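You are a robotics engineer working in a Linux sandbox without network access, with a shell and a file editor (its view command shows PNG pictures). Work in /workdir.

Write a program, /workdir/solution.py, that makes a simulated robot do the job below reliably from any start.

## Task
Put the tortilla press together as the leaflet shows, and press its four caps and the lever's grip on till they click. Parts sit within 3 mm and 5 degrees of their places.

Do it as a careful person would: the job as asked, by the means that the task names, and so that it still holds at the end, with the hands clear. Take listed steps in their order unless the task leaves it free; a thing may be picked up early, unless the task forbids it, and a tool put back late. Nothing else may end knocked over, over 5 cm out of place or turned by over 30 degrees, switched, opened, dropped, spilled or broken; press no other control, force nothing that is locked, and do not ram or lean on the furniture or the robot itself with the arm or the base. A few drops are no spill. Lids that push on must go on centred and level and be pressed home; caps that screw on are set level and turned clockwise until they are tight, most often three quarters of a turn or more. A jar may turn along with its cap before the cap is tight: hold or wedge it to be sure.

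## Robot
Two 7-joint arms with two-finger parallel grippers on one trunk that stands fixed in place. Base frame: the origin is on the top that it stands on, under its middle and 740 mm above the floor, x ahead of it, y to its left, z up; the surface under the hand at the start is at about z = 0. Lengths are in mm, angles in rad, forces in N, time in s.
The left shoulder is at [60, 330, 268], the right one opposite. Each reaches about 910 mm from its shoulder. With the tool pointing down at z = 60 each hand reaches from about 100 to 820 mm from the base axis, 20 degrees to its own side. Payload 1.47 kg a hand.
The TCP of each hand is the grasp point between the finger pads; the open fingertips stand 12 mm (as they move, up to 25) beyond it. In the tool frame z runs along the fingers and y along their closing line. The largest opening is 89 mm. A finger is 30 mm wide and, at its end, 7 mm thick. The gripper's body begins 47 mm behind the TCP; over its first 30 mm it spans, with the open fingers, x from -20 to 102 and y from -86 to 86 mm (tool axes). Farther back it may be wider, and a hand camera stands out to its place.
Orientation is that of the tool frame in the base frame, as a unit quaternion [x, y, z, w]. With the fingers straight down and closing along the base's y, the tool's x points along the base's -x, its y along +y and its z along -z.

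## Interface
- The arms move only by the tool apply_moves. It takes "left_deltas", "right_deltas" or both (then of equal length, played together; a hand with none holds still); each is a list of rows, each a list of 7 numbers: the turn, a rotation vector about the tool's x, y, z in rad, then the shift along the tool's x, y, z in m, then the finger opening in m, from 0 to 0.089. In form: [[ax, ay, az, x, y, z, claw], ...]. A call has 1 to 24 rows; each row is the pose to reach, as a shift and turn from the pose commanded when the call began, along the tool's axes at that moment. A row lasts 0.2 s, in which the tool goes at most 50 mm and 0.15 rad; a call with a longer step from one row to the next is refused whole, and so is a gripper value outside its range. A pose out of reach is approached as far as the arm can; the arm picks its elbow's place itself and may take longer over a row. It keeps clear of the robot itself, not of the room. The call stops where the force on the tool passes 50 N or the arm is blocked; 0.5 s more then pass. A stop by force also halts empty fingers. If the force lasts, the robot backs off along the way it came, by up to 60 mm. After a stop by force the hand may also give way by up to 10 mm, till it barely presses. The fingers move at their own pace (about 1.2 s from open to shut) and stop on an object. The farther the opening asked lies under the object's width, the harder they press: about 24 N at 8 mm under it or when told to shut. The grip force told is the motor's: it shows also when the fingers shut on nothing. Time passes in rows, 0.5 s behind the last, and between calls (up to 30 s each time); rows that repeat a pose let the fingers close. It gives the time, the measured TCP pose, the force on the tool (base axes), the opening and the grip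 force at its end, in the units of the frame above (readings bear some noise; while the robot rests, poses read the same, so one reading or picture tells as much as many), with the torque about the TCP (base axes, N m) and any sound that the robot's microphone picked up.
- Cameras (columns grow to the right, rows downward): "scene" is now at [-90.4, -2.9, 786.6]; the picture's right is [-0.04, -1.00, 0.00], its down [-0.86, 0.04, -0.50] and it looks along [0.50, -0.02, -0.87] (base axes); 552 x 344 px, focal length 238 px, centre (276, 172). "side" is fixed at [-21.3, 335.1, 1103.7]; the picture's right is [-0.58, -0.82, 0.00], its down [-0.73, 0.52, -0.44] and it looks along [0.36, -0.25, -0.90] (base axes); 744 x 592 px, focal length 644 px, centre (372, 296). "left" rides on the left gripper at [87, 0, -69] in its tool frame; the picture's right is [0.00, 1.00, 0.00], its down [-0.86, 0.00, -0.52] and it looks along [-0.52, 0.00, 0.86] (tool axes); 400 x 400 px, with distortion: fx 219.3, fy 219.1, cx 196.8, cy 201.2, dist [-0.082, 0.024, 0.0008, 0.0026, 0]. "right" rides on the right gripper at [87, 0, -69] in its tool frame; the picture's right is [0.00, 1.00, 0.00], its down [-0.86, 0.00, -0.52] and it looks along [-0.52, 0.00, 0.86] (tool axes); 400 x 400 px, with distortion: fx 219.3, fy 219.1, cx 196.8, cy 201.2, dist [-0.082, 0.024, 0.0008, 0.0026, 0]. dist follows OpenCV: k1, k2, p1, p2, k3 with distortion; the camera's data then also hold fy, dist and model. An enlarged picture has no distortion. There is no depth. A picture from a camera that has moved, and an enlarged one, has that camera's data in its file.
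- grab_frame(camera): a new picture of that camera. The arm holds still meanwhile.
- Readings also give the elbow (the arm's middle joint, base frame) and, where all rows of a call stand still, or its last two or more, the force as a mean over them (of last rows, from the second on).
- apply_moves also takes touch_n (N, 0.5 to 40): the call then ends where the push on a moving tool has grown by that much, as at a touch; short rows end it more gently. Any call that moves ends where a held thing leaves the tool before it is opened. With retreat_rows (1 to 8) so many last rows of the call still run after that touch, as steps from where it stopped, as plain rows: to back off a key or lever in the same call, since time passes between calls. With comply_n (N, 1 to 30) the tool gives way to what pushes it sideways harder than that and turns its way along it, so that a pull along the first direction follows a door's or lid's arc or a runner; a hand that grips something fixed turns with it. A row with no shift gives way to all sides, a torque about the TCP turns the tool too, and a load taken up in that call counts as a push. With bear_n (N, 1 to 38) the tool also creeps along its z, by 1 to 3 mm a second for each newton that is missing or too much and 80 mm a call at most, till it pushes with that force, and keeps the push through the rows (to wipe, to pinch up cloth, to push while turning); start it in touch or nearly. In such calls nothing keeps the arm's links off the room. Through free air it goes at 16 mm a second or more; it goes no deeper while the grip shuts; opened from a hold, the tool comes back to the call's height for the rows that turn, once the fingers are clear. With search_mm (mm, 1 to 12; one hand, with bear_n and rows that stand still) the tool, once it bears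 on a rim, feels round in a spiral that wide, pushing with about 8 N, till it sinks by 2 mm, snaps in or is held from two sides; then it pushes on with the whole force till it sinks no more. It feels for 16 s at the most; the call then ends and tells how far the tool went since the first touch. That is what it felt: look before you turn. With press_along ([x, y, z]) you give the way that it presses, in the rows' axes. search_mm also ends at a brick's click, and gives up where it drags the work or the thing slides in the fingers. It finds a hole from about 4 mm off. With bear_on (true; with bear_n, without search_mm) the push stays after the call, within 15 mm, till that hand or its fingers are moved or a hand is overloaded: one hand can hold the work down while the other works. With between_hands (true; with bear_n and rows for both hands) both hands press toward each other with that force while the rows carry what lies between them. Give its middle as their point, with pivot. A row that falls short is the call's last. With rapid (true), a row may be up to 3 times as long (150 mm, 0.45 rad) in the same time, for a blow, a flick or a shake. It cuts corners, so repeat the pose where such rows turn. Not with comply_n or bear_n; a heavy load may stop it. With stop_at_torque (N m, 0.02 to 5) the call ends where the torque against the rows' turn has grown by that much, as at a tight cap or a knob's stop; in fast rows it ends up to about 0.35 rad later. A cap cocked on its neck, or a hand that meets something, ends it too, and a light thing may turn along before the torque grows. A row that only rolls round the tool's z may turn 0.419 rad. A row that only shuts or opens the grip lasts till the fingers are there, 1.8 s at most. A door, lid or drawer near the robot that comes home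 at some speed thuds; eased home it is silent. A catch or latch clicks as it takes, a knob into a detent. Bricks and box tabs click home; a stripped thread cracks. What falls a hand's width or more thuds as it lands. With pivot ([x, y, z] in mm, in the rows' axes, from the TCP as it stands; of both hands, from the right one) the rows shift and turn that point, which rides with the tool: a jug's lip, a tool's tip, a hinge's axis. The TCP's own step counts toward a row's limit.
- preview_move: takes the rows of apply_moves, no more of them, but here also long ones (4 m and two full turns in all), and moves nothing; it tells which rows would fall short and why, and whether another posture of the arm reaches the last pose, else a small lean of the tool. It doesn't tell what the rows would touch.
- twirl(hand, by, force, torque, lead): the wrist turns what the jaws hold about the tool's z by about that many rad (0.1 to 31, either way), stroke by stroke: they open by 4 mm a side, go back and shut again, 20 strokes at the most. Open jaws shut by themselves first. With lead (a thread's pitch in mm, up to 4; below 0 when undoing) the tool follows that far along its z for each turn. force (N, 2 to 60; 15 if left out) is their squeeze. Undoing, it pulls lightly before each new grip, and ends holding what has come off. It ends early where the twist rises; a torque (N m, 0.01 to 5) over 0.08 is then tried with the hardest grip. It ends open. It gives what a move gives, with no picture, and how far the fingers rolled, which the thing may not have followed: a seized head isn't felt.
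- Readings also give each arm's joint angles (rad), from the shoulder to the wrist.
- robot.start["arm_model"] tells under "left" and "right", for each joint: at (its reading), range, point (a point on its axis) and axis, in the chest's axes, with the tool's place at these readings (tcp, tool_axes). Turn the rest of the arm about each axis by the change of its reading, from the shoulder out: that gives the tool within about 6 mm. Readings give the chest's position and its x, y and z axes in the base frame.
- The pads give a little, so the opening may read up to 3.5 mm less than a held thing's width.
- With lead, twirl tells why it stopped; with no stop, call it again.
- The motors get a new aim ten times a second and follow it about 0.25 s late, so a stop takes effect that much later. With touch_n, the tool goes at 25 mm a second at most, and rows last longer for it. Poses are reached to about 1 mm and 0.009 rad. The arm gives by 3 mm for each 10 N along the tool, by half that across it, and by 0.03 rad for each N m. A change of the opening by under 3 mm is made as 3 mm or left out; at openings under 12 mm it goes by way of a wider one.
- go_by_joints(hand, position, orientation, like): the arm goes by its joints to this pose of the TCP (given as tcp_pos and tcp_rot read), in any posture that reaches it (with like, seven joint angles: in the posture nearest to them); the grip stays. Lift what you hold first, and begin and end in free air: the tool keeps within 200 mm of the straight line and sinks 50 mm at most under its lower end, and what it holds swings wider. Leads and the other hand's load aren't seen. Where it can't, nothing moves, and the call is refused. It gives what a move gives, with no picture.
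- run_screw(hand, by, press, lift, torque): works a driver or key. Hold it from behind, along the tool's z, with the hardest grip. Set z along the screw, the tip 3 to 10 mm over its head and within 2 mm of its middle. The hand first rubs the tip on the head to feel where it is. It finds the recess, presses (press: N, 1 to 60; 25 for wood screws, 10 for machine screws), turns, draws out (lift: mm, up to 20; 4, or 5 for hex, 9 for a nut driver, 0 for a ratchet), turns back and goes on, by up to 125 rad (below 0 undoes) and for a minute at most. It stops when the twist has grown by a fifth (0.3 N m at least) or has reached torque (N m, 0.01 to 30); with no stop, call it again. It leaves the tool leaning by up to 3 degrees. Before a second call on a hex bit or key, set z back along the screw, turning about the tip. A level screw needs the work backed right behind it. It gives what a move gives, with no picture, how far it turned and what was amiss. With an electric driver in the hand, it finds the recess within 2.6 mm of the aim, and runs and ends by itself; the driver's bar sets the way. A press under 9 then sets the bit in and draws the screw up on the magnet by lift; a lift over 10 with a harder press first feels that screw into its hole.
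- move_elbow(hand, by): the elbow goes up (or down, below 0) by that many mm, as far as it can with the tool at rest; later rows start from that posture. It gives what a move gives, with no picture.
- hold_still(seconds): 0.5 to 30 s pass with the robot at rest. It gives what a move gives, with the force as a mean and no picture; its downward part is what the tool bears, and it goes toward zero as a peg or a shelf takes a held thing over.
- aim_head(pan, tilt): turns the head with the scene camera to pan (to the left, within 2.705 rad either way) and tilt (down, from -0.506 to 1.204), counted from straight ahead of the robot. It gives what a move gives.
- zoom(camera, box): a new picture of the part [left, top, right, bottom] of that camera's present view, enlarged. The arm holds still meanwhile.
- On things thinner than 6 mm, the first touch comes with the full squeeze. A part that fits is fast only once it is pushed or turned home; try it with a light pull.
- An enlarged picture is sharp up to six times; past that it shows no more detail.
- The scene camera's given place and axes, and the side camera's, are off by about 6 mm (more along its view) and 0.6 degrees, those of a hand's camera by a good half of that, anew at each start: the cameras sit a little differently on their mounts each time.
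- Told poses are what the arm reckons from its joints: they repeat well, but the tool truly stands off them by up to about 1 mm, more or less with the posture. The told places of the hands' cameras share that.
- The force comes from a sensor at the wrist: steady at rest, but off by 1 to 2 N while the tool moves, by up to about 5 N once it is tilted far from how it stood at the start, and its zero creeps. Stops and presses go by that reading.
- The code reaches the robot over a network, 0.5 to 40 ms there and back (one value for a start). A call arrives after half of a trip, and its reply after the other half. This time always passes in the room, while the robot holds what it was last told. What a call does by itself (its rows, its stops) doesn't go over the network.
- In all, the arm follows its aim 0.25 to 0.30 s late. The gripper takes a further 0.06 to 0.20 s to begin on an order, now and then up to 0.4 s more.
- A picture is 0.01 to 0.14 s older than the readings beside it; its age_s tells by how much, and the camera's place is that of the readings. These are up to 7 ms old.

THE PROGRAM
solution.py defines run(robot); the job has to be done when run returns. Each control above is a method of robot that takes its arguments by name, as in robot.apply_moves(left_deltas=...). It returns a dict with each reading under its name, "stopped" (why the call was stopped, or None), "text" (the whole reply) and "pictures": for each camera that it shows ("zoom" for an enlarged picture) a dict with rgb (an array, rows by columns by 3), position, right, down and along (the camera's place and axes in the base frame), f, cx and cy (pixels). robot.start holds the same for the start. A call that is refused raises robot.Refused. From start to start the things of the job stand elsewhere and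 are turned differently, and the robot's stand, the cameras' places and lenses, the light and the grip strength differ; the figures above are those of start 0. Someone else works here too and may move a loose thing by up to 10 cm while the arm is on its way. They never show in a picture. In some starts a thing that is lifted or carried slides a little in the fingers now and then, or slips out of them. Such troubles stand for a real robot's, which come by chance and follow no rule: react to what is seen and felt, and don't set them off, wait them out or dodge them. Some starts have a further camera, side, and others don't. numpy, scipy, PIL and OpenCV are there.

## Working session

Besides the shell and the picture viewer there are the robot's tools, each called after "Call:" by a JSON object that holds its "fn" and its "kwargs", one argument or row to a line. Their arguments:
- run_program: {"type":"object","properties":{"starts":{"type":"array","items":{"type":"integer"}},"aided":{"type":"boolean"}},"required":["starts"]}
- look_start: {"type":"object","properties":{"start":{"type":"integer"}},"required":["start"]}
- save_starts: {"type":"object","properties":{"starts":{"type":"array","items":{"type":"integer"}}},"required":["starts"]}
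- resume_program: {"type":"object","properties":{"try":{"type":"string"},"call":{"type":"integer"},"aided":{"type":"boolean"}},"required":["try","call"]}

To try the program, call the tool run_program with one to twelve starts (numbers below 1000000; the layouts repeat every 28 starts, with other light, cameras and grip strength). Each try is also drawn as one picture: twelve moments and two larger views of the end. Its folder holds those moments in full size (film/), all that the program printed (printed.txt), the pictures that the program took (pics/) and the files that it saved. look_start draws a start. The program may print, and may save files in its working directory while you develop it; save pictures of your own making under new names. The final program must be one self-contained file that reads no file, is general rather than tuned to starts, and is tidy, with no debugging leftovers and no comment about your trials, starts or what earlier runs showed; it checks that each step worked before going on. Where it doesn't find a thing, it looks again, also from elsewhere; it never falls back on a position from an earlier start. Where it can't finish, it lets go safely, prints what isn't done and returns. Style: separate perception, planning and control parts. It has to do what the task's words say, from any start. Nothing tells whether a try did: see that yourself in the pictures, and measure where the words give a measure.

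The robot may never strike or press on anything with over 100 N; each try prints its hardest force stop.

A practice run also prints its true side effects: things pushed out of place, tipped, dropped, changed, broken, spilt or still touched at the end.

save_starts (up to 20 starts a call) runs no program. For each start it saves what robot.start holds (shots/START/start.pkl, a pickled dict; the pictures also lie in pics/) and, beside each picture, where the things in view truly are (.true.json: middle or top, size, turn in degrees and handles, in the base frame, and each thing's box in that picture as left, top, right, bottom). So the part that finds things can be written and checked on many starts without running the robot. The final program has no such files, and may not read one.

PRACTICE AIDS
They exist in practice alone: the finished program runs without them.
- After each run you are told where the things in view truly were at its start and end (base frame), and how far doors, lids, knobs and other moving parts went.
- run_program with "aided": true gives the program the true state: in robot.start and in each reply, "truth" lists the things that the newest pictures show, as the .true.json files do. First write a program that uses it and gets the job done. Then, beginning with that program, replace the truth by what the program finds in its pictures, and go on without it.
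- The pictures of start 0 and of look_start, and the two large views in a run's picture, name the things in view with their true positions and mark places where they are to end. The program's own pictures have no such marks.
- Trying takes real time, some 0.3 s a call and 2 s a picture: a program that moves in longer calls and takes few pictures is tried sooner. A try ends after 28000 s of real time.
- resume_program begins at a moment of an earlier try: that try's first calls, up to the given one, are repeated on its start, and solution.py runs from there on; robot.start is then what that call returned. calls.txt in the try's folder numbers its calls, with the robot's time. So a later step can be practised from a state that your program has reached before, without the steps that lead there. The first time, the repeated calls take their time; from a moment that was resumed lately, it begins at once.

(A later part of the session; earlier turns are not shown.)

```bash
cd /workdir; grep -vE " (bear|spot|furniture|calibrate|head|base) " runs/021_start1/log.txt | cut -c1-170 | awk 'NR<12 || /grip|SETBACK|STEP|!|viewpoint/' | head -90
```

```text
t0 c0 v0 STEP thickness pin
t80 c56 v12 large [leaf c[385.3 319.4  28.3] yaw -0.1 tilt 0.2@174 sh 0.50 sc 274]
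t80 c56 v12 large [lever c[ 373.6 -122.1   29.3] yaw 0.2 tilt 1.6@-124 sh 0.45 sc 126]
t100 c62 v14 examine [pin c[160.9  24.9  14. ] yaw 0.0 tilt 0.1@159 sh 0.87 sc 141]
t110 c74 v16 examine [cap c[175.   74.9   6. ] yaw 120.0 tilt 179.7@169 sh 0.66 sc 118]
t110 c74 v16 plan pin c[160.9  24.9  14. ] yaw 0.0 tilt 0.1@159 cost 2.5 right pick [160.9  24.9  45.5] lean 0 place [371.9  -3.   81.9] lean 0 open 32 True
t120 c82 v17 before pick [pin c[160.8  25.1  14. ] yaw 135.0 tilt 0.1@157 sh 0.85 sc 62] [-0.1  0.1  0. ]
t125 c85 v17 picked 16.10 [ 0.2  0.2 -0.3][-0.2 -0.1  0.1]
t135 c93 v18 hold [pin c[371.6  -3.5  70.9] yaw 179.7 tilt 0.1@-82 sh 0.79 sc 33] [-0.1  0.1 -0.1][0.1 0.  0. ]
t135 c93 v18 anchor [base c[371.9  79.3  63.2] yaw -90.1 tilt 0.0@-60 sh 0.73 sc 136] [-0.1 -0.2  0. ]
t139 c95 v18 lowered True 3.53 [-0.1 -1.7  0.7]
t156 c106 v18 STEP thickness pin
t164 c114 v20 STEP leaf
t215 c150 v26 STEP leaf
t223 c157 v28 STEP cap 1 on the short posts
t288 c202 v32   ! apply_moves None {'heard': 'snap'}
t290 c203 v32 STEP cap 1 on the short posts
t298 c210 v34 STEP cap 2 on the short posts
t363 c261 v38   ! apply_moves None {'heard': 'snap'}
t365 c262 v38 STEP cap 2 on the short posts
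t373 c269 v40 STEP wear block
t411 c298 v44 STEP wear block
t420 c305 v46 STEP lever
t460 c333 v50 STEP lever
t467 c340 v52 STEP cap 1 on the tall posts
t522 c380 v56   ! apply_moves None {'heard': 'snap'}
t524 c381 v56 STEP cap 1 on the tall posts
t532 c388 v58 STEP cap 2 on the tall posts
t581 c421 v62 STEP cap 2 on the tall posts
t638 c452 v66 STEP cap 2 on the tall posts
t698 c490 v72 STEP cap 2 on the tall posts
t751 c521 v76 STEP cap 2 on the tall posts
t810 c559 v82 STEP cap 2 on the tall posts
t860 c590 v86 STEP cap 2 on the tall posts
t911 c626 v92 STEP cap 2 on the tall posts
t968 c659 v96 STEP cap 2 on the tall posts
t1028 c697 v102 STEP cap 2 on the tall posts
t1070 c727 v106 STEP cap 2 on the tall posts
t1123 c767 v110   ! apply_moves None {'heard': 'snap'}
t1126 c768 v110 STEP cap 2 on the tall posts
t1133 c775 v112 STEP grip
t1133 c775 v112 SETBACK the right camera cannot get at the grip
t1133 c775 v112 STEP grip
t1139 c784 v112 SETBACK the right camera cannot get at the grip
t1139 c784 v112 STEP grip
t1142 c792 v112 SETBACK the right camera cannot get at the grip
t1142 c792 v112 STEP grip
t1145 c800 v112 SETBACK the right camera cannot get at the grip
t1145 c800 v112 STEP grip
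t1148 c808 v112 SETBACK the right camera cannot get at the grip
t1148 c808 v112 STEP grip
t1151 c816 v112 SETBACK the right camera cannot get at the grip
t1151 c816 v112 STEP grip
t1154 c824 v112 SETBACK the right camera cannot get at the grip
t1154 c824 v112 STEP grip
t1158 c832 v112 SETBACK the right camera cannot get at the grip
t1158 c832 v112 STEP grip
t1161 c840 v112 SETBACK the right camera cannot get at the grip
t1161 c840 v112 STEP grip
t1164 c848 v112 SETBACK the right camera cannot get at the grip
t1164 c848 v112 STEP grip
t1167 c856 v112 SETBACK the right camera cannot get at the grip
t1167 c856 v112 STEP grip
t1170 c864 v112 SETBACK the right camera cannot get at the grip
t1170 c864 v112 STEP grip
t1173 c872 v112 SETBACK the right camera cannot get at the grip
t1173 c872 v112 STEP grip
t1176 c880 v112 SETBACK the right camera cannot get at the grip
t1176 c880 v112 STEP grip
t1179 c888 v112 SETBACK the right camera cannot get at the grip
t1179 c888 v112 STEP grip
t1182 c896 v112 SETBACK the right camera cannot get at the grip
t1182 c896 v112 STEP grip
t1185 c904 v112 SETBACK the right camera cannot get at the grip
t1185 c904 v112 STEP grip
t1188 c912 v112 SETBACK the right camera cannot get at the grip
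t1188 c912 v112 STEP grip
t1192 c920 v112 SETBACK the right camera cannot get at the grip
t1192 c920 v112 STEP grip
t1195 c928 v112 SETBACK the right camera cannot get at the grip
t1195 c928 v112 END {'grip': Setback('the right camera cannot get at the grip')} cpu 167.68
```

```bash
cd /workdir && grep -vE " (spot|furniture|calibrate|head|base) " runs/021_start0/log.txt | cut -c1-170 | awk '/STEP lever/{f=1} f' | grep -vE "anchor|hold|lowered|examine|before pick|picked" | tail -75
```

```text
t453 c314 v47 STEP lever
t462 c320 v49 plan lever c[ 369.  -220.6   36.5] yaw -0.2 tilt 3.8@-86 cost -0.2 right pick [ 374.  -221.4   47.8] lean 4 place [405.  -41.2 112.6] lean 0 open 38 True
t491 c340 v51 STEP lever
t500 c347 v53 check [base c[410.8 -41.5  62.6] yaw 4.7 tilt 0.1@54 sh 0.36 sc -113] 2.57 -18.63 12.61 True [  1.4  -2.2 -18.6]
t500 c347 v53 plan None None False
t500 c347 v53 SETBACK there is no way to take the lever
t500 c347 v53 STEP lever
t523 c362 v55 check [base c[410.5 -40.5  62. ] yaw 4.7 tilt 0.1@-145 sh 0.63 sc 476] 0.41 0.49 3.16 True [0.4 0.  0.5]
t523 c362 v55 STEP cap 1 on the tall posts
t533 c371 v57 plan cap c[169.   58.8   7.2] yaw 0.0 tilt 0.5@15 cost 0.4 right pick [169.2  58.9  26.6] lean 1 place [515.2  -2.1 127.9] lean 0 open 47 True
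t572 c395 v59 touch True 0.09
t572 c395 v59 bear [-0.1 -0.1  0.5] 140.60
t573 c396 v59 bear [-1.1 -1.2  3.8] 140.50
t574 c397 v59 bear [-1.9 -1.7  5.5] 140.50
t575 c398 v59 bear [-1.7 -2.2  7.9] 140.50
t577 c399 v59 bear [-3.2 -3.3 11.2] 140.40
t578 c400 v59 bear [-3.5 -3.1 13.7] 140.10
t579 c401 v59 bear [-2.3 -2.8 14.4] 140.00
t580 c402 v59 bear [-1.8 -3.6 16.5] 139.50
t581 c403 v59   ! apply_moves None {'heard': 'snap'}
t581 c403 v59 bear [-4.9 -4.7 20.1] 139.20
t583 c404 v59 STEP cap 1 on the tall posts
t591 c411 v61 check [base c[411.  -40.4  62.7] yaw 4.6 tilt 0.1@116 sh 0.61 sc 150] 0.03 0.26 0.34 True [ 0.  -0.   0.3]
t591 c411 v61 STEP cap 2 on the tall posts
t605 c421 v63 plan cap c[ 171.  -214.2    6.5] yaw -0.0 tilt 0.3@34 cost 3.6 left pick [ 177.4 -214.1   29. ] lean 15 place [514.9 -65.5 131.1] lean 15 open 47 True
t641 c448 v65 touch True 0.20
t641 c448 v65 bear [0.2 0.1 0.7] 140.70
t643 c449 v65 bear [-0.2  0.3  3. ] 140.30
t644 c450 v65 bear [ 0.2 -0.3  4. ] 139.50
t645 c451 v65 bear [ 0.8 -1.   5.2] 138.50
t646 c452 v65 bear [-0.4  0.1  7.7] 138.30
t647 c453 v65 bear [-1.2  0.8  9.6] 138.40
t648 c454 v65 bear [-1.   0.8 11.4] 138.10
t650 c455 v65   ! apply_moves None {'heard': 'snap'}
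t650 c455 v65 bear [-1.4  0.9 13.1] 137.50
t652 c456 v65 STEP cap 2 on the tall posts
t659 c463 v67 check [base c[411.  -40.5  62.2] yaw 4.7 tilt 0.0@68 sh 0.83 sc 232] 0.09 -0.20 0.25 True [-0.  -0.1 -0.2]
t659 c463 v67 STEP grip
t676 c472 v69 plan grip c[ 385.3 -386.    17.7] yaw 0.0 tilt 0.0@7 cost -0.5 right pick [ 385.3 -386.    36.3] lean 0 place [288.8 -50.6 135.8] lean 0 open 48 True
t726 c502 v71 touch True 0.08
t726 c502 v71 bear [0.  0.3 0.5] 126.70
t727 c503 v71 bear [-1.   0.8  3.3] 126.60
t728 c504 v71 bear [-0.3  0.7  4.5] 126.50
t729 c505 v71 bear [-0.3 -0.4  6.8] 126.00
t730 c506 v71 bear [ 0.1 -0.8  8.4] 125.70
t731 c507 v71 bear [-0.8 -0.3 10.9] 125.50
t733 c508 v71 bear [-2.2  0.9 14.5] 125.50
t734 c509 v71 bear [-3.1  1.5 16.2] 125.50
t735 c510 v71 bear [-2.8  2.  18.9] 125.50
t736 c511 v71 bear [-4.3  3.  22. ] 125.40
t737 c512 v71 bear [-3.7  2.1 23.9] 125.40
t738 c513 v71 bear [-5.2  3.3 27.2] 125.40
t740 c514 v71 bear [-4.6  3.3 28.1] 125.40
t741 c515 v71 bear [-4.8  2.3 29.2] 125.40
t742 c516 v71 bear [-3.7  2.1 30.1] 125.40
t747 c518 v71 touch True 0.88
t747 c518 v71 bear [ 0.3  0.5 -0.1] 161.10
t748 c519 v71 bear [0.2 0.3 0.4] 160.60
t749 c520 v71 bear [-0.5 -0.1  3.7] 160.20
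t750 c521 v71 bear [-1.8 -0.4  6.1] 159.90
t751 c522 v71 bear [-2.8 -0.4  8.7] 159.40
t753 c523 v71   ! apply_moves None {'heard': 'snap'}
t753 c523 v71 bear [-2.6 -1.5  9.7] 158.20
t760 c527 v71 STEP grip
t771 c535 v73 check [lever c[401.9 -41.6 101.2] yaw 4.5 tilt 0.0@101 sh 0.95 sc 131] 0.46 -1.89 0.78 True [-0.5 -0.1 -1.9]
t774 c536 v73 END {} cpu 89.25
```

```bash
cd /workdir && awk '/STEP cap 2 on the tall/{f=1} f' runs/021_start1/log.txt | grep -vE " (bear|spot) " | cut -c1-200 | head -60; grep -E "^t(4[6-9]|50)[0-9] " runs/021_start0/log.txt | cut -c1-200
```

```text
t532 c388 v58 STEP cap 2 on the tall posts
t545 c398 v60 examine [cap c[175.1  76.7   5.7] yaw 120.0 tilt 179.8@105 sh 0.66 sc 120]
t545 c398 v60 plan cap c[175.1  76.7   5.7] yaw 120.0 tilt 179.8@105 cost 1.2 left pick [172.2  76.3  25.2] lean 0 place [235.5 -88.   38.5] lean 0 open 47 False
t557 c406 v61 before pick [cap c[174.9  76.5   5.7] yaw 7.2 tilt 179.8@104 sh 0.70 sc 67] [-0.2 -0.2 -0. ]
t563 c409 v61 picked 30.80 [ 0.4 -0.3 -0.1][-0.1  0.2 -0.1]
t574 c417 v62 hold [cap c[233.2 -88.1  49.1] yaw 179.8 tilt 179.1@-167 sh 0.64 sc 43] [-0.4  0.   0.2][-0.   0.4  0. ]
t578 c419 v62 lowered True -1.89 [-0.4  0.3 -0.2]
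t581 c421 v62 STEP cap 2 on the tall posts
t594 c429 v64 examine [cap c[233.7 -89.   17.9] yaw 179.8 tilt 179.7@134 sh 0.69 sc 141]
t594 c429 v64 plan cap c[233.7 -89.   17.9] yaw 179.8 tilt 179.7@134 cost 12.4 left pick [247.5 -95.4  37.8] lean 60 place [ 246.6 -102.1   42.6] lean 30 open 47 False
t613 c437 v65 before pick [cap c[234.1 -87.9  17.9] yaw 155.3 tilt 179.7@133 sh 0.67 sc 65] [ 0.4  1.2 -0. ]
t619 c440 v65 picked 30.80 [ 0.5 -0.3  0. ][ 0.1  0.1 -0. ]
t632 c448 v66 hold [cap c[232.7 -88.   57.6] yaw 124.4 tilt 89.5@135 sh 0.58 sc 36] [-0.3 -0.1 -0.1][ 0.  -0.4  0. ]
t636 c450 v66 lowered True 0.85 [ 0.   0.6 -0.2]
t638 c452 v66 STEP cap 2 on the tall posts
t649 c460 v68 examine [cap c[231.8 -93.   28.2] yaw 45.5 tilt 90.2@-45 sh 0.91 sc 172]
t658 c466 v70 examine ends [cap c[231.7 -93.   28. ] yaw 45.4 tilt 90.1@-45 sh 0.85 sc 338]
t658 c466 v70 plan cap c[231.7 -93.   28. ] yaw 45.4 tilt 90.1@-45 cost 2.5 right pick [237.4 -98.7  43.3] lean 30 place [237.6 -88.   44.4] lean 15 open 47 False
t672 c474 v71 before pick [cap c[232.1 -93.3  28. ] yaw 135.3 tilt 90.1@-45 sh 0.88 sc 136] [ 0.4 -0.3  0. ]
t678 c477 v71 picked 30.80 [-0.3 -0.1  0.3][-0.1 -0.1  0. ]
t691 c486 v72 hold [cap c[231.5 -88.1  58.7] yaw -179.7 tilt 41.5@-180 sh 0.68 sc 61] [-0.7 -0.  -0.6][ 0.  -3.8 -0. ]
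t695 c488 v72 lowered True 1.84 [-0.8 -0.7  0. ]
t698 c490 v72 STEP cap 2 on the tall posts
t706 c498 v74 examine [cap c[244.4 -88.1  18.1] yaw -120.0 tilt 179.7@-167 sh 0.69 sc 141]
t706 c498 v74 plan cap c[244.4 -88.1  18.1] yaw -120.0 tilt 179.7@-167 cost 13.0 left pick [258.9 -92.9  38. ] lean 60 place [ 246.6 -102.1   42.6] lean 30 open 47 False
t726 c506 v75 before pick [cap c[245.  -86.6  18.1] yaw 161.4 tilt 179.7@-168 sh 0.66 sc 63] [ 0.6  1.5 -0. ]
t731 c509 v75 picked 30.40 [ 0.6 -0.4 -0.5][ 0.2 -0.1  0.2]
t745 c517 v76 hold [cap c[232.8 -88.6  57.3] yaw 153.8 tilt 89.8@135 sh 0.59 sc 36] [-0.7 -0.1  0.2][-0.  -0.2 -0. ]
t748 c519 v76 lowered True 0.48 [-0.1  0.8  0. ]
t751 c521 v76 STEP cap 2 on the tall posts
t762 c529 v78 examine [cap c[233.7 -91.   27.6] yaw 45.2 tilt 90.2@-45 sh 0.91 sc 171]
t770 c535 v80 examine ends [cap c[233.8 -91.   27.6] yaw 45.0 tilt 90.1@-45 sh 0.85 sc 339]
t770 c535 v80 plan cap c[233.8 -91.   27.6] yaw 45.0 tilt 90.1@-45 cost 2.5 right pick [239.5 -96.7  42.9] lean 30 place [237.6 -88.   44.4] lean 15 open 47 False
t785 c543 v81 before pick [cap c[234.3 -91.1  27.6] yaw 134.9 tilt 90.2@-45 sh 0.87 sc 133] [ 0.6 -0.   0. ]
t791 c546 v81 picked 30.40 [ 0.6 -0.6 -0.6][-0.1  0.  -0.2]
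t804 c555 v82 hold [cap c[233.2 -88.1  59.1] yaw -179.8 tilt 41.1@-180 sh 0.68 sc 58] [-0.6  0.  -1. ][-0.  -3.9  0.1]
t807 c557 v82 lowered True 2.05 [-0.5 -1.   0.1]
t810 c559 v82 STEP cap 2 on the tall posts
t819 c567 v84 examine [cap c[243.9 -88.7  17.9] yaw -120.0 tilt 179.7@-159 sh 0.70 sc 145]
t819 c567 v84 plan cap c[243.9 -88.7  17.9] yaw -120.0 tilt 179.7@-159 cost 13.3 right pick [257.6 -95.3  37.8] lean 60 place [232.5 -68.1  42.6] lean 30 open 47 False
t836 c575 v85 before pick [cap c[244.6 -88.6  17.9] yaw 154.1 tilt 179.7@-159 sh 0.65 sc 61] [ 0.8  0.1 -0. ]
t842 c578 v85 picked 30.40 [ 0.2  0.5 -0.1][-0.   0.2 -0.1]
t854 c586 v86 hold [cap c[232.9 -89.6  57. ] yaw 88.7 tilt 93.9@-90 sh 0.54 sc 28] [-0.7  0.2  1.5][0.  4.1 0.1]
t858 c588 v86 lowered True -0.01 [-0.4 -0.6 -0.1]
t860 c590 v86 STEP cap 2 on the tall posts
t869 c598 v88 examine [cap c[230.9 -86.3  28.3] yaw 0.2 tilt 90.2@90 sh 0.94 sc 182]
t879 c604 v90 examine ends [cap c[231.1 -86.4  28. ] yaw 0.2 tilt 90.2@90 sh 0.86 sc 348]
t879 c604 v90 plan cap c[231.1 -86.4  28. ] yaw 0.2 tilt 90.2@90 cost 1.8 right pick [231.  -78.3  43.2] lean 30 place [236.1 -91.7  44.4] lean 15 open 47 False
t888 c611 v91 before pick [cap c[231.2 -86.2  28. ] yaw 90.2 tilt 90.1@90 sh 0.95 sc 91] [0.1 0.2 0. ]
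t894 c614 v91 picked 30.80 [ 0.1 -0.1  0.3][-0.   0.  -0.1]
t905 c622 v92 hold [cap c[232.1 -87.7  58. ] yaw -44.9 tilt 44.7@135 sh 0.90 sc 63] [-0.2  0.1 -0.1][-0.   0.4 -0. ]
t908 c624 v92 lowered True 0.62 [-0.7 -0.5  0.1]
t911 c626 v92 STEP cap 2 on the tall posts
t921 c634 v94 examine [cap c[239.3 -96.9  18.1] yaw 0.0 tilt 179.9@179 sh 0.69 sc 141]
t921 c634 v94 plan cap c[239.3 -96.9  18.1] yaw 0.0 tilt 179.9@179 cost 20.2 left pick [233.8 -82.8  38. ] lean 60 place [ 246.6 -102.1   42.6] lean 30 open 47 False
t938 c642 v95 before pick [cap c[237.4 -96.2  18. ] yaw -68.7 tilt 179.9@174 sh 0.67 sc 65] [-1.9  0.7 -0. ]
t943 c645 v95 picked 30.80 [ 0.1 -0.6  0. ][-0.2  0.2 -0.1]
t960 c654 v96 hold [cap c[231.2 -87.2  58.2] yaw 117.3 tilt 89.4@135 sh 0.57 sc 33] [-0.7 -0.   0.6][ 0.  -0.5  0. ]
t965 c657 v96 lowered True -0.46 [ 0.4  0.8 -0.4]
t968 c659 v96 STEP cap 2 on the tall posts
t462 c320 v49 examine [lever c[ 369.  -220.6   36.5] yaw -0.2 tilt 3.8@-86 sh 0.54 sc 331]
t462 c320 v49 plan lever c[ 369.  -220.6   36.5] yaw -0.2 tilt 3.8@-86 cost -0.2 right pick [ 374.  -221.4   47.8] lean 4 place [405.  -41.2 112.6] lean 0 open 38 True
t470 c327 v50 before pick [lever c[ 369.5 -220.6   36.6] yaw 0.1 tilt 3.8@-87 sh 0.67 sc 222] [0.4 0.  0. ]
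t475 c330 v50 picked 22.40 [-0.1  0.3 -0.2][-0.   0.  -0.1]
t482 c336 v51 hold [lever c[400.3 -42.9 138.7] yaw 4.7 tilt 0.4@177 sh 0.64 sc 151] [-0.4  0.1 -0.6][-0.2  0.3  0. ]
t482 c336 v51 anchor [base c[410.8 -40.6  62.7] yaw 4.7 tilt 0.0@91 sh 0.61 sc 189] [ 0.4  0.2 -0. ]
t488 c338 v51 lowered True 1.72 [-0.3 -0.4 -1.9]
t491 c340 v51 STEP lever
t500 c347 v53 examine [lever c[402.  -44.4  82.6] yaw 4.9 tilt 12.7@101 sh 0.49 sc 154]
t500 c347 v53 check [base c[410.8 -41.5  62.6] yaw 4.7 tilt 0.1@54 sh 0.36 sc -113] 2.57 -18.63 12.61 True [  1.4  -2.2 -18.6]
t500 c347 v53 plan None None False
t500 c347 v53 SETBACK there is no way to take the lever
t500 c347 v53 STEP lever
t509 c356 v53 follow base [base c[410.8 -40.9  62.6] yaw 4.7 tilt 0.0@-76 sh 0.61 sc 509] [ 0.3 -0.1 -0.1]
t509 c356 v53 spot 0.72 [cap c[ 170.3 -214.3    7. ] yaw -0.0 tilt 1.3@-163 sh 0.87 sc 80]
t509 c356 v53 spot 0.69 [cap c[168.7  59.7   6.8] yaw 0.0 tilt 1.7@-73 sh 0.83 sc 73]
t509 c356 v53 spot 0.64 [grip c[ 389.7 -391.3   18. ] yaw 7.7 tilt 42.3@139 sh 0.53 sc 20]
```

```bash
cd /workdir && ls runs/021_start1 | grep -E "fit.*v(60|64|70|74|94|104|106|108)_" ; cat dev/mont.py; grep -A14 "^--- 1 " dev/tab.txt; sed -n 1,400p src/1_geometry.py | grep -n -iE "cap|grip|pin" 
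```

```text
fit062_v60_examine.jpg
fit065_v64_examine.jpg
fit069_v70_examine_ends.jpg
fit072_v74_examine.jpg
fit086_v94_examine.jpg
fit093_v104_examine.jpg
fit095_v106_hold.jpg
fit096_v108_examine.jpg
import cv2,numpy as np,sys
def mont(files,out,cols=4,rot=False,scale=1.0,gamma=1.0):
    ims=[]
    for f in files:
        im=cv2.imread(f) if isinstance(f,str) else f
        if im is None: continue
        if rot: im=cv2.rotate(im,cv2.ROTATE_180)
        if gamma!=1: im=(255*(im/255.)**gamma).astype(np.uint8)
        if scale!=1: im=cv2.resize(im,None,fx=scale,fy=scale,interpolation=cv2.INTER_CUBIC if scale>1 else cv2.INTER_AREA)
        ims.append(im)
    h=max(i.shape[0] for i in ims); w=max(i.shape[1] for i in ims)
    rows=(len(ims)+cols-1)//cols
    o=np.zeros((rows*h,cols*w,3),np.uint8)
    for k,im in enumerate(ims):
        o[k//cols*h:k//cols*h+im.shape[0],k%cols*w:k%cols*w+im.shape[1]]=im
    cv2.imwrite(out,o)
if __name__=='__main__':
    import argparse
    a=argparse.ArgumentParser(); a.add_argument('f',nargs='+'); a.add_argument('-o',default='/workdir/dev/v.png'); a.add_argument('-c',type=int,default=4); a.add_argument('-r',action='store_true'); a.add_argument('-s',type=float,default=1); a.add_argument('-g',type=float,default=1)
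    a=a.parse_args(); mont(a.f,a.o,a.c,a.r,a.s,a.g)
--- 1 ['scene', 'right', 'left', 'side'] [371.0, 277.6, 345.7] [385.8, -67.8, 322.2] [-0.0, -0.1, 268.1] [0.14, 1.073]
   press base     [372.0, 79.0, 61.0] [265.0, 170.0, 98.0] -90.0 0 [12.0, 110.0] 
   thickness pin  [161.0, 25.0, 14.0] [16.0, 16.0, 27.0] 64.0 0 [0.0, 27.0] 
   press leaf     [383.0, 318.0, 31.0] [202.0, 144.0, 18.0] 0.0 0 [22.0, 40.0] 
   wear block     [333.0, -257.0, 11.0] [80.0, 22.0, 22.0] -24.0 0 [0.0, 22.0] 
   press lever    [369.0, -120.0, 36.0] [254.0, 82.0, 32.0] 0.0 0 [20.0, 52.0] 
   post cap       [226.0, -42.0, 19.0] [31.0, 31.0, 14.0] 65.0 0 [12.0, 26.0] 
   post cap       [175.0, 75.0, 7.0] [31.0, 31.0, 14.0] 120.0 0 [0.0, 14.0] 
   post cap       [237.0, 284.0, 19.0] [31.0, 31.0, 14.0] -142.0 0 [12.0, 26.0] 
   post cap       [145.0, 181.0, 7.0] [31.0, 31.0, 14.0] -169.0 0 [0.0, 14.0] 
   lever grip     [499.0, 116.0, 30.0] [32.0, 32.0, 36.0] -179.0 0 [12.0, 48.0] 
   press board    [352.0, 92.0, 14.0] [600.0, 320.0, 28.0] -90.0 0 [0.0, 28.0] 
   leaflet        [622.0, 382.0, 133.0] [420.0, 193.0, 265.0] -90.0 0 [0.0, 265.0] 
--- 2 ['scene', 'right', 'left', 'side'] [378.2, 101.1, 325.3] [408.6, -217.5, 286.8] [-0.1, -0.1, 267.9] [0.122, 1.148]
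   press base     [322.0, 30.0, 61.0] [265.0, 170.0, 98.0] -90.0 0 [12.0, 110.0] 
274:PIN_HOLE = np.array([85.0, 0.0, 30.0])
280:                  bore(4.5, PIN_HOLE),
289:    "pin": Shape(Lathe([(0, 0), (3, 0), (4, 1.5), (4, 13)]), rod(8, 13, 27, 1)),
290:    "cap": Shape(Lathe([(0, 0), (15.5, 0), (15.5, 12.4), (13, 14), (0, 14)], soft=(3,)), bore(12.5, axis=-Z)),
291:    "grip": Shape(Lathe([(0, 0), (13, 0), (16, 3), (16, 32), (12, 36), (0, 36)], soft=(1, 2, 3, 4)),
302:ROUND, LARGE = ("pin", "cap", "grip"), ("leaf", "lever")
```

```bash
cd /workdir && python dev/mont.py runs/021_start1/fit062_v60_examine.jpg runs/021_start1/fit072_v74_examine.jpg runs/021_start1/fit093_v104_examine.jpg runs/021_start0/fit0*_v53_examine.jpg -c 2 -s 0.8; grep -E "v10[0-9] " runs/021_start1/log.txt | cut -c1-180 | grep -v bear
```

```text
t987 c673 v100 examine ends [cap c[231.3 -92.1  28. ] yaw 45.4 tilt 90.1@-45 sh 0.85 sc 337]
t987 c673 v100 plan cap c[231.3 -92.1  28. ] yaw 45.4 tilt 90.1@-45 cost 2.5 right pick [237.1 -97.8  43.3] lean 30 place [237.6 -88.   44.4] lean 15 open 47 False
t1002 c681 v101 before pick [cap c[231.9 -92.1  28. ] yaw 135.3 tilt 90.1@-45 sh 0.90 sc 141] [ 0.6 -0.   0. ]
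t1008 c684 v101 picked 30.80 [-0.4  0.5 -0.6][-0.2 -0.1  0. ]
t1021 c693 v102 hold [cap c[231.6 -88.2  59.7] yaw -179.9 tilt 41.5@-180 sh 0.68 sc 61] [-0.6  0.  -0.5][-0.1 -3.9  0.1]
t1025 c695 v102 lowered True 0.72 [-0.1 -1.1  0.2]
t1028 c697 v102 STEP cap 2 on the tall posts
t1036 c705 v104 examine [cap c[243.6 -87.   18. ] yaw 120.0 tilt 179.8@-166 sh 0.70 sc 145]
t1036 c705 v104 plan cap c[243.6 -87.   18. ] yaw 120.0 tilt 179.8@-166 cost 0.2 right pick [243.7 -87.   37.4] lean 0 place [232.5 -88.   38.5] lean 0 open 47 False
t1049 c712 v105 before pick [cap c[243.5 -87.1  18. ] yaw -174.0 tilt 179.8@-164 sh 0.74 sc 82] [-0.2 -0.1  0. ]
t1054 c715 v105 picked 30.80 [-0.  -0.1 -0.3][-0.2  0.  -0. ]
t1064 c723 v106 hold [cap c[233.1 -88.2  49.6] yaw 90.2 tilt 179.8@-110 sh 0.61 sc 38] [-0.3  0.2 -0.2][ 0.1 -0.3  0. ]
t1068 c725 v106 lowered True -1.10 [-0.1 -0.7  0.6]
t1070 c727 v106 STEP cap 2 on the tall posts
t1079 c735 v108 examine [cap c[232.3 -88.   19.6] yaw -0.0 tilt 0.3@28 sh 0.96 sc 185]
t1079 c735 v108 plan cap c[232.3 -88.   19.6] yaw -0.0 tilt 0.3@28 cost -0.1 right pick [232.4 -87.9  39. ] lean 0 place [342.  -28.  128.4] lean 0 open 47 True
t1090 c743 v109 before pick [cap c[232.7 -87.9  19.6] yaw -0.0 tilt 0.3@32 sh 0.96 sc 91] [0.4 0.1 0. ]
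t1096 c746 v109 picked 30.80 [0.1 0.1 0.1][-0.1  0.1 -0.1]
```

View /workdir/dev/v.png

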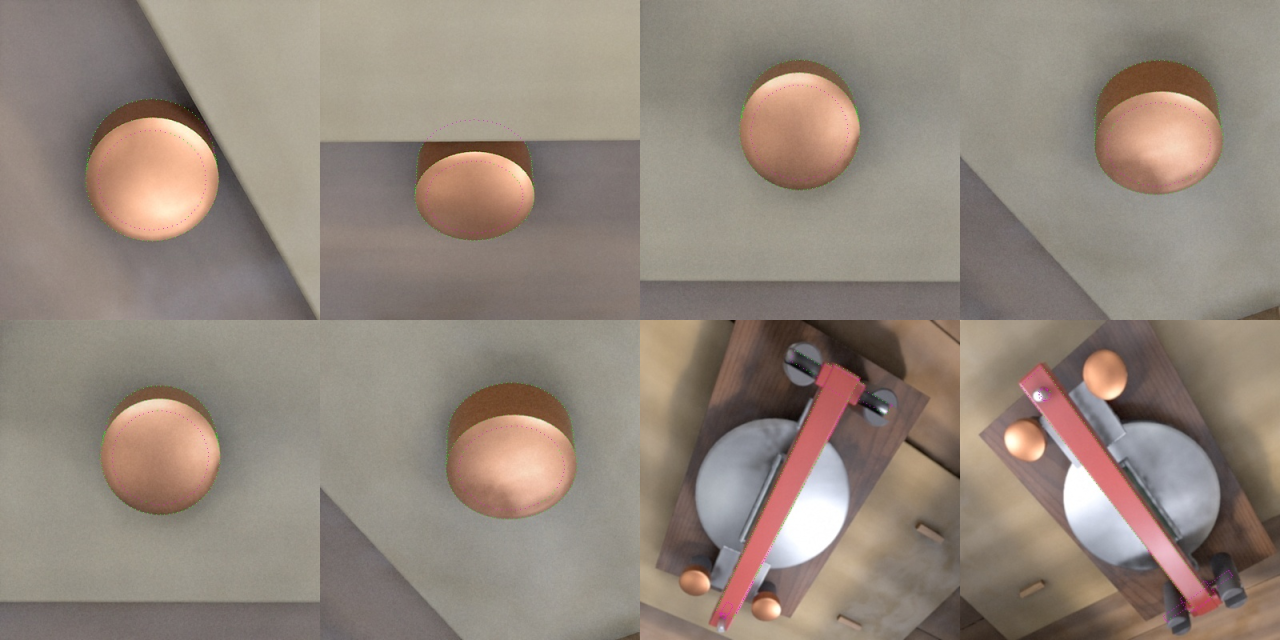

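```bash
cd /workdir && cat dev/lib.py dev/common.py; grep -E "^t(80|113[39]|1142) " runs/021_start1/log.txt | cut -c1-170; ls runs/021_start1/state*  runs/021_start0/state* | tr '\n' ' ' | sed 's/runs.021_//g'
```

```text
# loads the sources into the caller's globals
import glob,pickle,sys,time
for _f in sorted(glob.glob('/workdir/src/[0-9]*.py')): exec(compile(open(_f).read(),_f,'exec'))
exec(open('/workdir/dev/common.py').read())
sys.path.insert(0,'/workdir/dev')
from mont import mont
np.set_printoptions(precision=2,suppress=True,linewidth=160)
KIND={'press base':'base','thickness pin':'pin','press leaf':'leaf','wear block':'block','press lever':'lever','post cap':'cap','lever grip':'grip','press board':'board','leaflet':'leaflet'}
def from_truth(t):
    k=KIND[t['name']]; c=np.array(t['centre'],float); yaw=rad(t['yaw']); sh=SHAPES[k]
    if k=='leaflet':
        return Thing(k,pose([c[0]-96,c[1],0],rot(Y*LEAFLET_LEAN)))
    if k=='board': return Thing(k,level(c*[1,1,0],yaw+np.pi/2))
    R=rot(Z*yaw); m=sh.centre.copy()
    if k=='base': m[2]=49
    return Thing(k,pose(c-R@m,R))
def tell(t):
    R=t.pose[:3,:3]; return '%s c%s yaw %.1f tilt %.1f@%.0f'%(t.kind,t.centre.round(1),np.degrees(np.arctan2(R[1,0],R[0,0])),np.degrees(angle(R[:,2],Z)),np.degrees(np.arctan2(R[1,2],R[0,2])))
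def draw(view,things,others=(),gamma=.7,scale=1):
    im=(255*(view.rgb[:,:,::-1]/255)**gamma).astype('u1'); im=np.ascontiguousarray(cv2.resize(im,None,fx=scale,fy=scale,interpolation=cv2.INTER_AREA if scale<1 else cv2.INTER_CUBIC))
    for t in things:
        o=Outline(t,view,[x for x in others if x is not t]); m,b=o.find_edges(.9)
        for (u,v),g in zip((o.pixels+.5)*scale,b*np.exp(-(m/.6)**4)): cv2.circle(im,(int(u),int(v)),0,(0,255,0) if g>.5 else (255,0,255),-1)
    return im
t80 c56 v12 base [base c[372.2  74.9  74.8] yaw -89.8 tilt 0.6@-172 sh 0.68 sc 1468]
t80 c56 v12 head [-7.4 -3.2  9.1][-0.6  0.2  0.2]
t80 c56 v12 furniture [board c[352.7  91.9   5.2] yaw -0.1 tilt 0.0@119 sh 0.82 sc 1564] [leaflet c[604.  382.8 131.6] yaw 1.5 tilt 29.6@-0 sh 0.57 sc 378]
t80 c56 v12 large [leaf c[385.3 319.4  28.3] yaw -0.1 tilt 0.2@174 sh 0.50 sc 274]
t80 c56 v12 large [lever c[ 373.6 -122.1   29.3] yaw 0.2 tilt 1.6@-124 sh 0.45 sc 126]
t80 c56 v12 spot 0.73 [cap c[237.7 285.1  17.9] yaw 0.0 tilt 0.5@-64 sh 0.78 sc 64]
t80 c56 v12 spot 0.73 [cap c[145.1 181.5   6.7] yaw 0.0 tilt 2.7@-88 sh 0.69 sc 50]
t80 c56 v12 spot 0.66 [cap c[226.4 -42.3  17.9] yaw -0.0 tilt 1.2@-112 sh 0.72 sc 48]
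t80 c56 v12 spot 0.65 [cap c[174.5  74.9   6.8] yaw 119.8 tilt 178.4@98 sh 0.55 sc 38]
t80 c56 v12 spot 0.63 [pin c[161.4  25.2  13.5] yaw -0.0 tilt 2.6@-165 sh 0.57 sc 21]
t80 c56 v12 spot 0.56 [block c[ 333.2 -258.2   10.8] yaw 155.1 tilt 3.9@77 sh 0.73 sc 86]
t80 c56 v12 spot 0.51 [grip c[ 471.8 -592.4   18. ] yaw -0.5 tilt 53.1@-91 sh 0.67 sc 26]
t1133 c775 v112 examine [cap c[342.5 -27.4 108.8] yaw -89.9 tilt 0.2@28 sh 0.91 sc 168]
t1133 c775 v112 check [base c[372.8  80.1  63. ] yaw -90.1 tilt 0.0@-79 sh 0.79 sc 151] 0.07 0.12 0.19 True [0.1 0.  0.1]
t1133 c775 v112 STEP grip
t1133 c775 v112 SETBACK the right camera cannot get at the grip
t1133 c775 v112 STEP grip
t1139 c784 v112 follow base [base c[372.4  80.1  63.3] yaw -90.1 tilt 0.1@65 sh 0.70 sc 1044] [0.4 0.6 0.1]
t1139 c784 v112 spot 0.51 [grip c[ 475.6 -593.5   18. ] yaw 21.9 tilt 64.4@134 sh 0.69 sc 17]
t1139 c784 v112 SETBACK the right camera cannot get at the grip
t1139 c784 v112 STEP grip
t1142 c792 v112 follow base [base c[372.4  80.1  63.3] yaw -90.1 tilt 0.1@62 sh 0.69 sc 1039] [0.4 0.5 0. ]
t1142 c792 v112 spot 0.52 [grip c[ 475.6 -593.5   18. ] yaw 22.7 tilt 65.4@134 sh 0.69 sc 16]
t1142 c792 v112 SETBACK the right camera cannot get at the grip
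t1142 c792 v112 STEP grip
start0/state0068.pkl start0/state0091.pkl start0/state0099.pkl start0/state0132.pkl start0/state0140.pkl start0/state0146.pkl start0/state0168.pkl start0/state0175.pkl start0/state0184.pkl start0/state0217.pkl start0/state0224.pkl start0/state0231.pkl start0/state0270.pkl start0/state0277.pkl start0/state0284.pkl start0/state0307.pkl start0/state0314.pkl start0/state0320.pkl start0/state0340.pkl start0/state0347.pkl start0/state0362.pkl start0/state0371.pkl start0/state0404.pkl start0/state0411.pkl start0/state0421.pkl start0/state0456.pkl start0/state0463.pkl start0/state0472.pkl start0/state0527.pkl start1/state0074.pkl start1/state0106.pkl start1/state0114.pkl start1/state0127.pkl start1/state0150.pkl start1/state0157.pkl start1/state0163.pkl start1/state0203.pkl start1/state0210.pkl start1/state0221.pkl start1/state0262.pkl start1/state0269.pkl start1/state0275.pkl start1/state0298.pkl start1/state0305.pkl start1/state0311.pkl start1/state0333.pkl start1/state0340.pkl start1/state0346.pkl start1/state0381.pkl start1/state0388.pkl start1/state0398.pkl start1/state0421.pkl start1/state0429.pkl start1/state0452.pkl start1/state0466.pkl start1/state0490.pkl start1/state0498.pkl start1/state0521.pkl start1/state0535.pkl start1/state0559.pkl start1/state0567.pkl start1/state0590.pkl start1/state0604.pkl start1/state0626.pkl start1/state0634.pkl start1/state0659.pkl start1/state0673.pkl start1/state0697.pkl start1/state0705.pkl start1/state0727.pkl start1/state0735.pkl start1/state0768.pkl start1/state0775.pkl start1/state0784.pkl start1/state0792.pkl start1/state0800.pkl start1/state0808.pkl start1/state0816.pkl start1/state0824.pkl start1/state0832.pkl start1/state0840.pkl start1/state0848.pkl start1/state0856.pkl start1/state0864.pkl start1/state0872.pkl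 start1/state0880.pkl start1/state0888.pkl start1/state0896.pkl start1/state0904.pkl start1/state0912.pkl start1/state0920.pkl 
```

```bash
cd /workdir && sed -n 1,324p src/1_geometry.py
```

```text
"""Puts the tortilla press together as its leaflet shows.

Sections: geometry, perception, planning, control and the job itself.
Lengths are in mm, angles in rad, forces in N; poses are 4 x 4 matrices in the base frame.
"""
import collections
import contextlib
import copy
import functools
import itertools
import types

import cv2
import numpy as np
from scipy.linalg import block_diag
from scipy.spatial.transform import Rotation

# ======================================================================================
# Geometry: poses, solids and the shapes of the parts
# ======================================================================================

X, Y, Z = np.eye(3)
ORIGIN = np.zeros(3)
rad = np.radians
norm = np.linalg.norm


def rot(vector):
    return cv2.Rodrigues(np.asarray(vector, float))[0]


def rotvec(matrix):
    return Rotation.from_matrix(matrix).as_rotvec()


def unit(vector):
    return vector / norm(vector, axis=-1, keepdims=True)


def angle(a, b):
    return float(np.arccos(np.clip(unit(a) @ unit(b), -1, 1)))


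def heading(yaw):
    return np.array([np.cos(yaw), np.sin(yaw), 0.0])


def circle(count):
    return np.arange(count) * 2 * np.pi / count


def pose(position=ORIGIN, rotation=np.eye(3)):
    result = np.eye(4)
    result[:3, :3], result[:3, 3] = rotation, position
    return result


def level(position, yaw=0.0):
    return pose(position, rot(Z * yaw))


def inverse(frame):
    return pose(-frame[:3, :3].T @ frame[:3, 3], frame[:3, :3].T)


def carry(frame, points):
    """Points given in the frame, told in the frame's parent."""
    return np.asarray(points) @ frame[:3, :3].T + frame[:3, 3]


def shifted(frame, shift):
    return pose(frame[:3, 3] + shift, frame[:3, :3])


def turned(frame, turn, pivot):
    rotation = rot(turn)
    return pose(pivot + rotation @ (frame[:3, 3] - pivot), rotation @ frame[:3, :3])


def between(start, end, share):
    turn = rotvec(end[:3, :3] @ start[:3, :3].T)
    return pose(start[:3, 3] + share * (end[:3, 3] - start[:3, 3]), rot(share * turn) @ start[:3, :3])


def swing(a, b):
    """The shortest turn that takes direction a to direction b."""
    axis = np.cross(a, b)
    if norm(axis) < 1e-9:
        axis = np.cross(a, X if abs(a[0]) < 0.9 else Y)
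    return unit(axis) * angle(a, b)


def pointing_down(yaw=0.0, pitch=0.0):
    """A tool orientation; its camera looks toward yaw, and pitch leans the tool that way."""
    return rot(Z * yaw) @ rot(Y * pitch) @ np.diag([-1.0, 1.0, -1.0])


def spread(low, high, step):
    count = max(1, int(round((high - low) / step)))
    return low + (np.arange(count) + 0.5) * (high - low) / count


def slab_span(low, high, start, rays):
    rays = np.where(np.abs(rays) < 1e-9, 1e-9, rays)
    a, b = (low - start) / rays, (high - start) / rays
    return np.minimum(a, b), np.maximum(a, b)


def signed_distance(excess):
    return norm(np.maximum(excess, 0), axis=1) + np.minimum(excess.max(1), 0)


class Box:
    """A cuboid, given by its ranges along x, y and z."""

    def __init__(self, *ranges):
        self.low, self.high = np.sort(np.array(ranges, float), axis=1).T

    def distance(self, points):
        return signed_distance(np.maximum(self.low - points, points - self.high))

    def span(self, eye, rays, margin):
        """Where rays from the eye enter and leave the solid, in units of their length."""
        enter, leave = slab_span(self.low - margin, self.high + margin, eye, rays)
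        return enter.max(1), leave.min(1)

    def surface(self, step):
        ticks = [np.linspace(a, b, 1 + int(np.ceil((b - a) / step))) for a, b in zip(self.low, self.high)]
        points = np.array(list(itertools.product(*ticks)))
        return points[self.distance(points) > -1e-6]

    def edges(self, eye, step):
        """Points on the edges that face the eye, and the edges' directions there."""
        sides = np.array([self.low, self.high])
        facing = np.array([eye < self.low, eye > self.high])
        for along, a, b in itertools.product(range(3), (0, 1), (0, 1)):
            i, j = (along + 1) % 3, (along + 2) % 3
            if facing[a, i] or facing[b, j]:
                ticks = spread(self.low[along], self.high[along], step)
                points = np.empty((len(ticks), 3))
                points[:, along], points[:, i], points[:, j] = ticks, sides[a, i], sides[b, j]
                yield points, np.broadcast_to(np.eye(3)[along], points.shape)


class Lathe:
    """A convex body of revolution. Its profile lists (radius, height) from the bottom up;
    the rings named in soft are rounded and show only in outline."""

    def __init__(self, profile, at=ORIGIN, axis=Z, soft=()):
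        self.radii, self.heights = np.array(profile, float).T
        self.radius, self.soft = self.radii.max(), soft
        self.frame = pose(at, rot(swing(Z, axis)))
        self.into = inverse(self.frame)
        corners = carry(self.frame, [[-self.radius, -self.radius, self.heights[0]],
                                     [self.radius, self.radius, self.heights[-1]]])
        self.low, self.high = corners.min(0), corners.max(0)

    def distance(self, points):
        x, y, z = carry(self.into, points).T
        along = np.maximum(self.heights[0] - z, z - self.heights[-1])
        return signed_distance(np.c_[np.hypot(x, y) - self.radius, along])

    def span(self, eye, rays, margin):
        eye, rays = carry(self.into, eye), rays @ self.frame[:3, :3]
        if self.heights[-1] - self.heights[0] < 1e-6:
            return np.ones(len(rays)), np.zeros(len(rays))
        a, b = (rays[:, :2] ** 2).sum(1) + 1e-12, rays[:, :2] @ eye[:2]
        square = b * b - a * (eye[:2] @ eye[:2] - (self.radius + margin) ** 2)
        root = np.sqrt(np.maximum(square, 0))
        enter, leave = slab_span(self.heights[0] - margin, self.heights[-1] + margin, eye[2], rays[:, 2])
        return np.maximum(enter, (-b - root) / a), np.where(square > 0, np.minimum(leave, (root - b) / a), -1)

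    def surface(self, step):
        low, high = self.heights[0], self.heights[-1]
        turns = circle(max(12, int(2 * np.pi * self.radius / step)))
        return carry(self.frame, [heading(turn) * self.radius + Z * height for turn in turns
                                  for height in np.linspace(low, high, 1 + int(np.ceil((high - low) / step)))])

    def edges(self, eye, step):
        for points, directions in self.own_edges(carry(self.into, eye), step):
            yield carry(self.frame, points), directions @ self.frame[:3, :3].T

    def own_edges(self, eye, step):
        radii, heights = self.radii, self.heights
        wider, higher = np.diff(radii), np.diff(heights)
        limit = higher * radii[:-1] + wider * (eye[2] - heights[:-1])
        turns = circle(max(12, int(2 * np.pi * self.radius / step)))
        outward = np.c_[np.cos(turns), np.sin(turns), 0 * turns]
        facing = np.pad(higher[:, None] * (outward @ eye) > limit[:, None], ((1, 1), (0, 0)))
        for ring in np.flatnonzero(radii):
            below, above = facing[ring], facing[ring + 1]
            seen = outward[below != above if ring in self.soft else below | above]
            yield seen * radii[ring] + Z * heights[ring], np.c_[-seen[:, 1], seen[:, 0], seen[:, 2]]
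        for band in np.flatnonzero(higher > 2):
            cosine = limit[band] / (higher[band] * np.hypot(*eye[:2]) + 1e-9)
            for side in (-1, 1) if abs(cosine) < 1 else ():
                out = heading(np.arctan2(eye[1], eye[0]) + side * np.arccos(cosine))
                line = out * wider[band] + Z * higher[band]
                points = out * radii[band] + Z * heights[band] + spread(0, 1, step / norm(line))[:, None] * line
                yield points, np.broadcast_to(unit(line), points.shape)


def rod(radius, low, high, chamfer=0.0, **placing):
    top = [(radius, high - chamfer), (radius - chamfer, high)] if chamfer else [(radius, high)]
    return Lathe([(0, low), (radius, low), *top, (0, high)], soft=(2,) if chamfer else (), **placing)


def bore(radius, at=ORIGIN, axis=Z):
    """The rim of a hole that opens toward axis."""
    return Lathe([(radius, 0), (0, 0)], at, axis)


class Shape:
    """A rigid body made of solids."""

    def __init__(self, *solids):
        self.solids = solids
        self.low = np.min([solid.low for solid in solids], axis=0)
        self.high = np.max([solid.high for solid in solids], axis=0)
        self.bounds = Box(*zip(self.low, self.high))
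        self.centre, self.radius = (self.low + self.high) / 2, norm(self.high - self.low) / 2

    def surface(self):
        return np.vstack([solid.surface(max(4.0, self.radius / 12)) for solid in self.solids])


def blocked(solid, eye, points, margin):
    enter, leave = solid.span(eye, points - eye, margin)
    return (enter < leave) & (enter < 1) & (leave > 0)


class Thing:
    """A shape at a pose."""

    def __init__(self, kind, frame, shape=None):
        self.kind, self.pose, self.shape = kind, frame, shape or SHAPES[kind]

    def at(self, frame):
        return Thing(self.kind, frame, self.shape)

    @property
    def centre(self):
        return carry(self.pose, self.shape.centre)

    @property
    def axis(self):
        return self.pose[:3, 2]

    @property
    def surface(self):
        return carry(self.pose, self.shape.surface)

    def distance(self, points, within=40.0):
        """Signed distances of the points; those over `within` may come out too small."""
        own = carry(inverse(self.pose), points)
        result = self.shape.bounds.distance(own)
        near = result < within
        if near.any():
            result[near] = np.min([solid.distance(own[near]) for solid in self.shape.solids], axis=0)
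        return result

    def hides(self, eye, points, margin=-0.2):
        into = inverse(self.pose)
        eye, points = carry(into, eye), carry(into, points)
        if not blocked(self.shape.bounds, eye, points, margin).any():
            return np.zeros(len(points), bool)
        return np.any([blocked(solid, eye, points, margin) for solid in self.shape.solids], axis=0)


# Places on the base, whose origin lies under the middle of its plate, x toward the tall posts.
SHORT_POSTS = [np.array([-103.0, y, 66.0]) for y in (40, -40)]
TALL_POSTS = [np.array([110.0, y, 98.0]) for y in (30, -30)]
PIN_HOLE = np.array([85.0, 0.0, 30.0])
LEVER_PEG = np.array([-230.0, 0.0, 14.0])
BOARD_TOP = 12.0

SHAPES = {
    "base": Shape(Box((-130, 135), (-85, 85), (3, 30)), Lathe([(0, 30), (72, 30), (71.1, 42), (0, 42)]),
                  bore(4.5, PIN_HOLE),
                  *[rod(12, 30, top[2], 1.4, at=top * [1, 1, 0]) for top in SHORT_POSTS + TALL_POSTS]),
    "leaf": Shape(rod(71.8, 1, 5.3), Box((-109.9, -60.2), (-26.2, 26.2), (0, 8)), Box((70, 92.2), (-9.8, 9.8), (1, 6)),
                  rod(3.5, -50.3, 50.3, at=(-103, 0, 4), axis=Y),
                  *[Box((-44.5, 44.5), (12.3 * side, 15.6 * side), (5.3, 17.6)) for side in (-1, 1)],
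                  *[Box((41.3 * side, 44.5 * side), (-12.3, 12.3), (5.3, 17.6)) for side in (-1, 1)]),
    "lever": Shape(Box((-244.7, 8.8), (-10.65, 10.65), (0.7, 13)), Box((-6.7, 6.7), (-16.1, 16.1), (0.7, 13)),
                   rod(3.5, -41, 41, at=(0, 0, 7), axis=Y), rod(3.9, 13, 31.5, 1, at=LEVER_PEG * [1, 1, 0])),
    "block": Shape(Box((-39.8, 39.8), (-10.8, 10.8), (-10.8, 10.8))),
    "pin": Shape(Lathe([(0, 0), (3, 0), (4, 1.5), (4, 13)]), rod(8, 13, 27, 1)),
    "cap": Shape(Lathe([(0, 0), (15.5, 0), (15.5, 12.4), (13, 14), (0, 14)], soft=(3,)), bore(12.5, axis=-Z)),
    "grip": Shape(Lathe([(0, 0), (13, 0), (16, 3), (16, 32), (12, 36), (0, 36)], soft=(1, 2, 3, 4)),
                  bore(4.5, axis=-Z)),
    "board": Shape(Box((-160, 160), (-300, 300), (0, BOARD_TOP))),
    "stands": Shape(Box((-130, -100), (-298, -268), (BOARD_TOP, 28)),
                    *[Box((x - 3.5, x + 3.5), (-230, -194), (BOARD_TOP, 20)) for x in (-50, 100)]),
    "leaflet": Shape(Box((0, 1), (-210, 210), (0, 306))),
    "hand": Shape(Box((-27, 27), (-52, 52), (-90, -49)), Box((-37, 37), (-52, 52), (-150, -90)),
                  Box((78, 112), (-13, 13), (-101, -67)), Box((37, 85), (-6, 6), (-130, -90)),
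                  Box((-57, -32), (-15, 15), (-124, -84))),
}
LEAFLET_LEAN = rad(30)
ROUND, LARGE = ("pin", "cap", "grip"), ("leaf", "lever")


def fingertip(opening):
    """How far the fingertips stand beyond the TCP."""
    return float(np.interp(opening, (0, 20, 40, 60, 89), (25, 25, 23.5, 20.5, 12)))


@functools.lru_cache(maxsize=None)
def finger_shape(opening):
    """The fingers and their links in the tool frame, for a whole number of mm of opening."""
    tip, inner = fingertip(opening), opening / 2
    elbow = np.interp(opening, (0, 20, 40, 60, 89), (52, 62, 71, 78, 87))
    return Shape(*[solid for side in (-1, 1) for solid in (
        Box((-15, 15), side * (inner + np.array([0, 7])), (tip - 40, tip)),
        Box((-8.5, 8.5), side * (inner + np.array([7, 14])), (tip - 45, tip - 9)),
        Box((-14, 14), side * np.array([min(inner, 22) + 4, inner + 18]), (-60, tip - 42)),
        Box((-7, 7), side * np.array([inner + 18, inner + 34]), (-70, tip - 52)),
        Box((-7, 7), side * np.array([inner + 30, elbow]), (-90, tip - 63)))])


def fingers(tool, opening):
    return Thing("fingers", tool, finger_shape(int(round(opening))))
```

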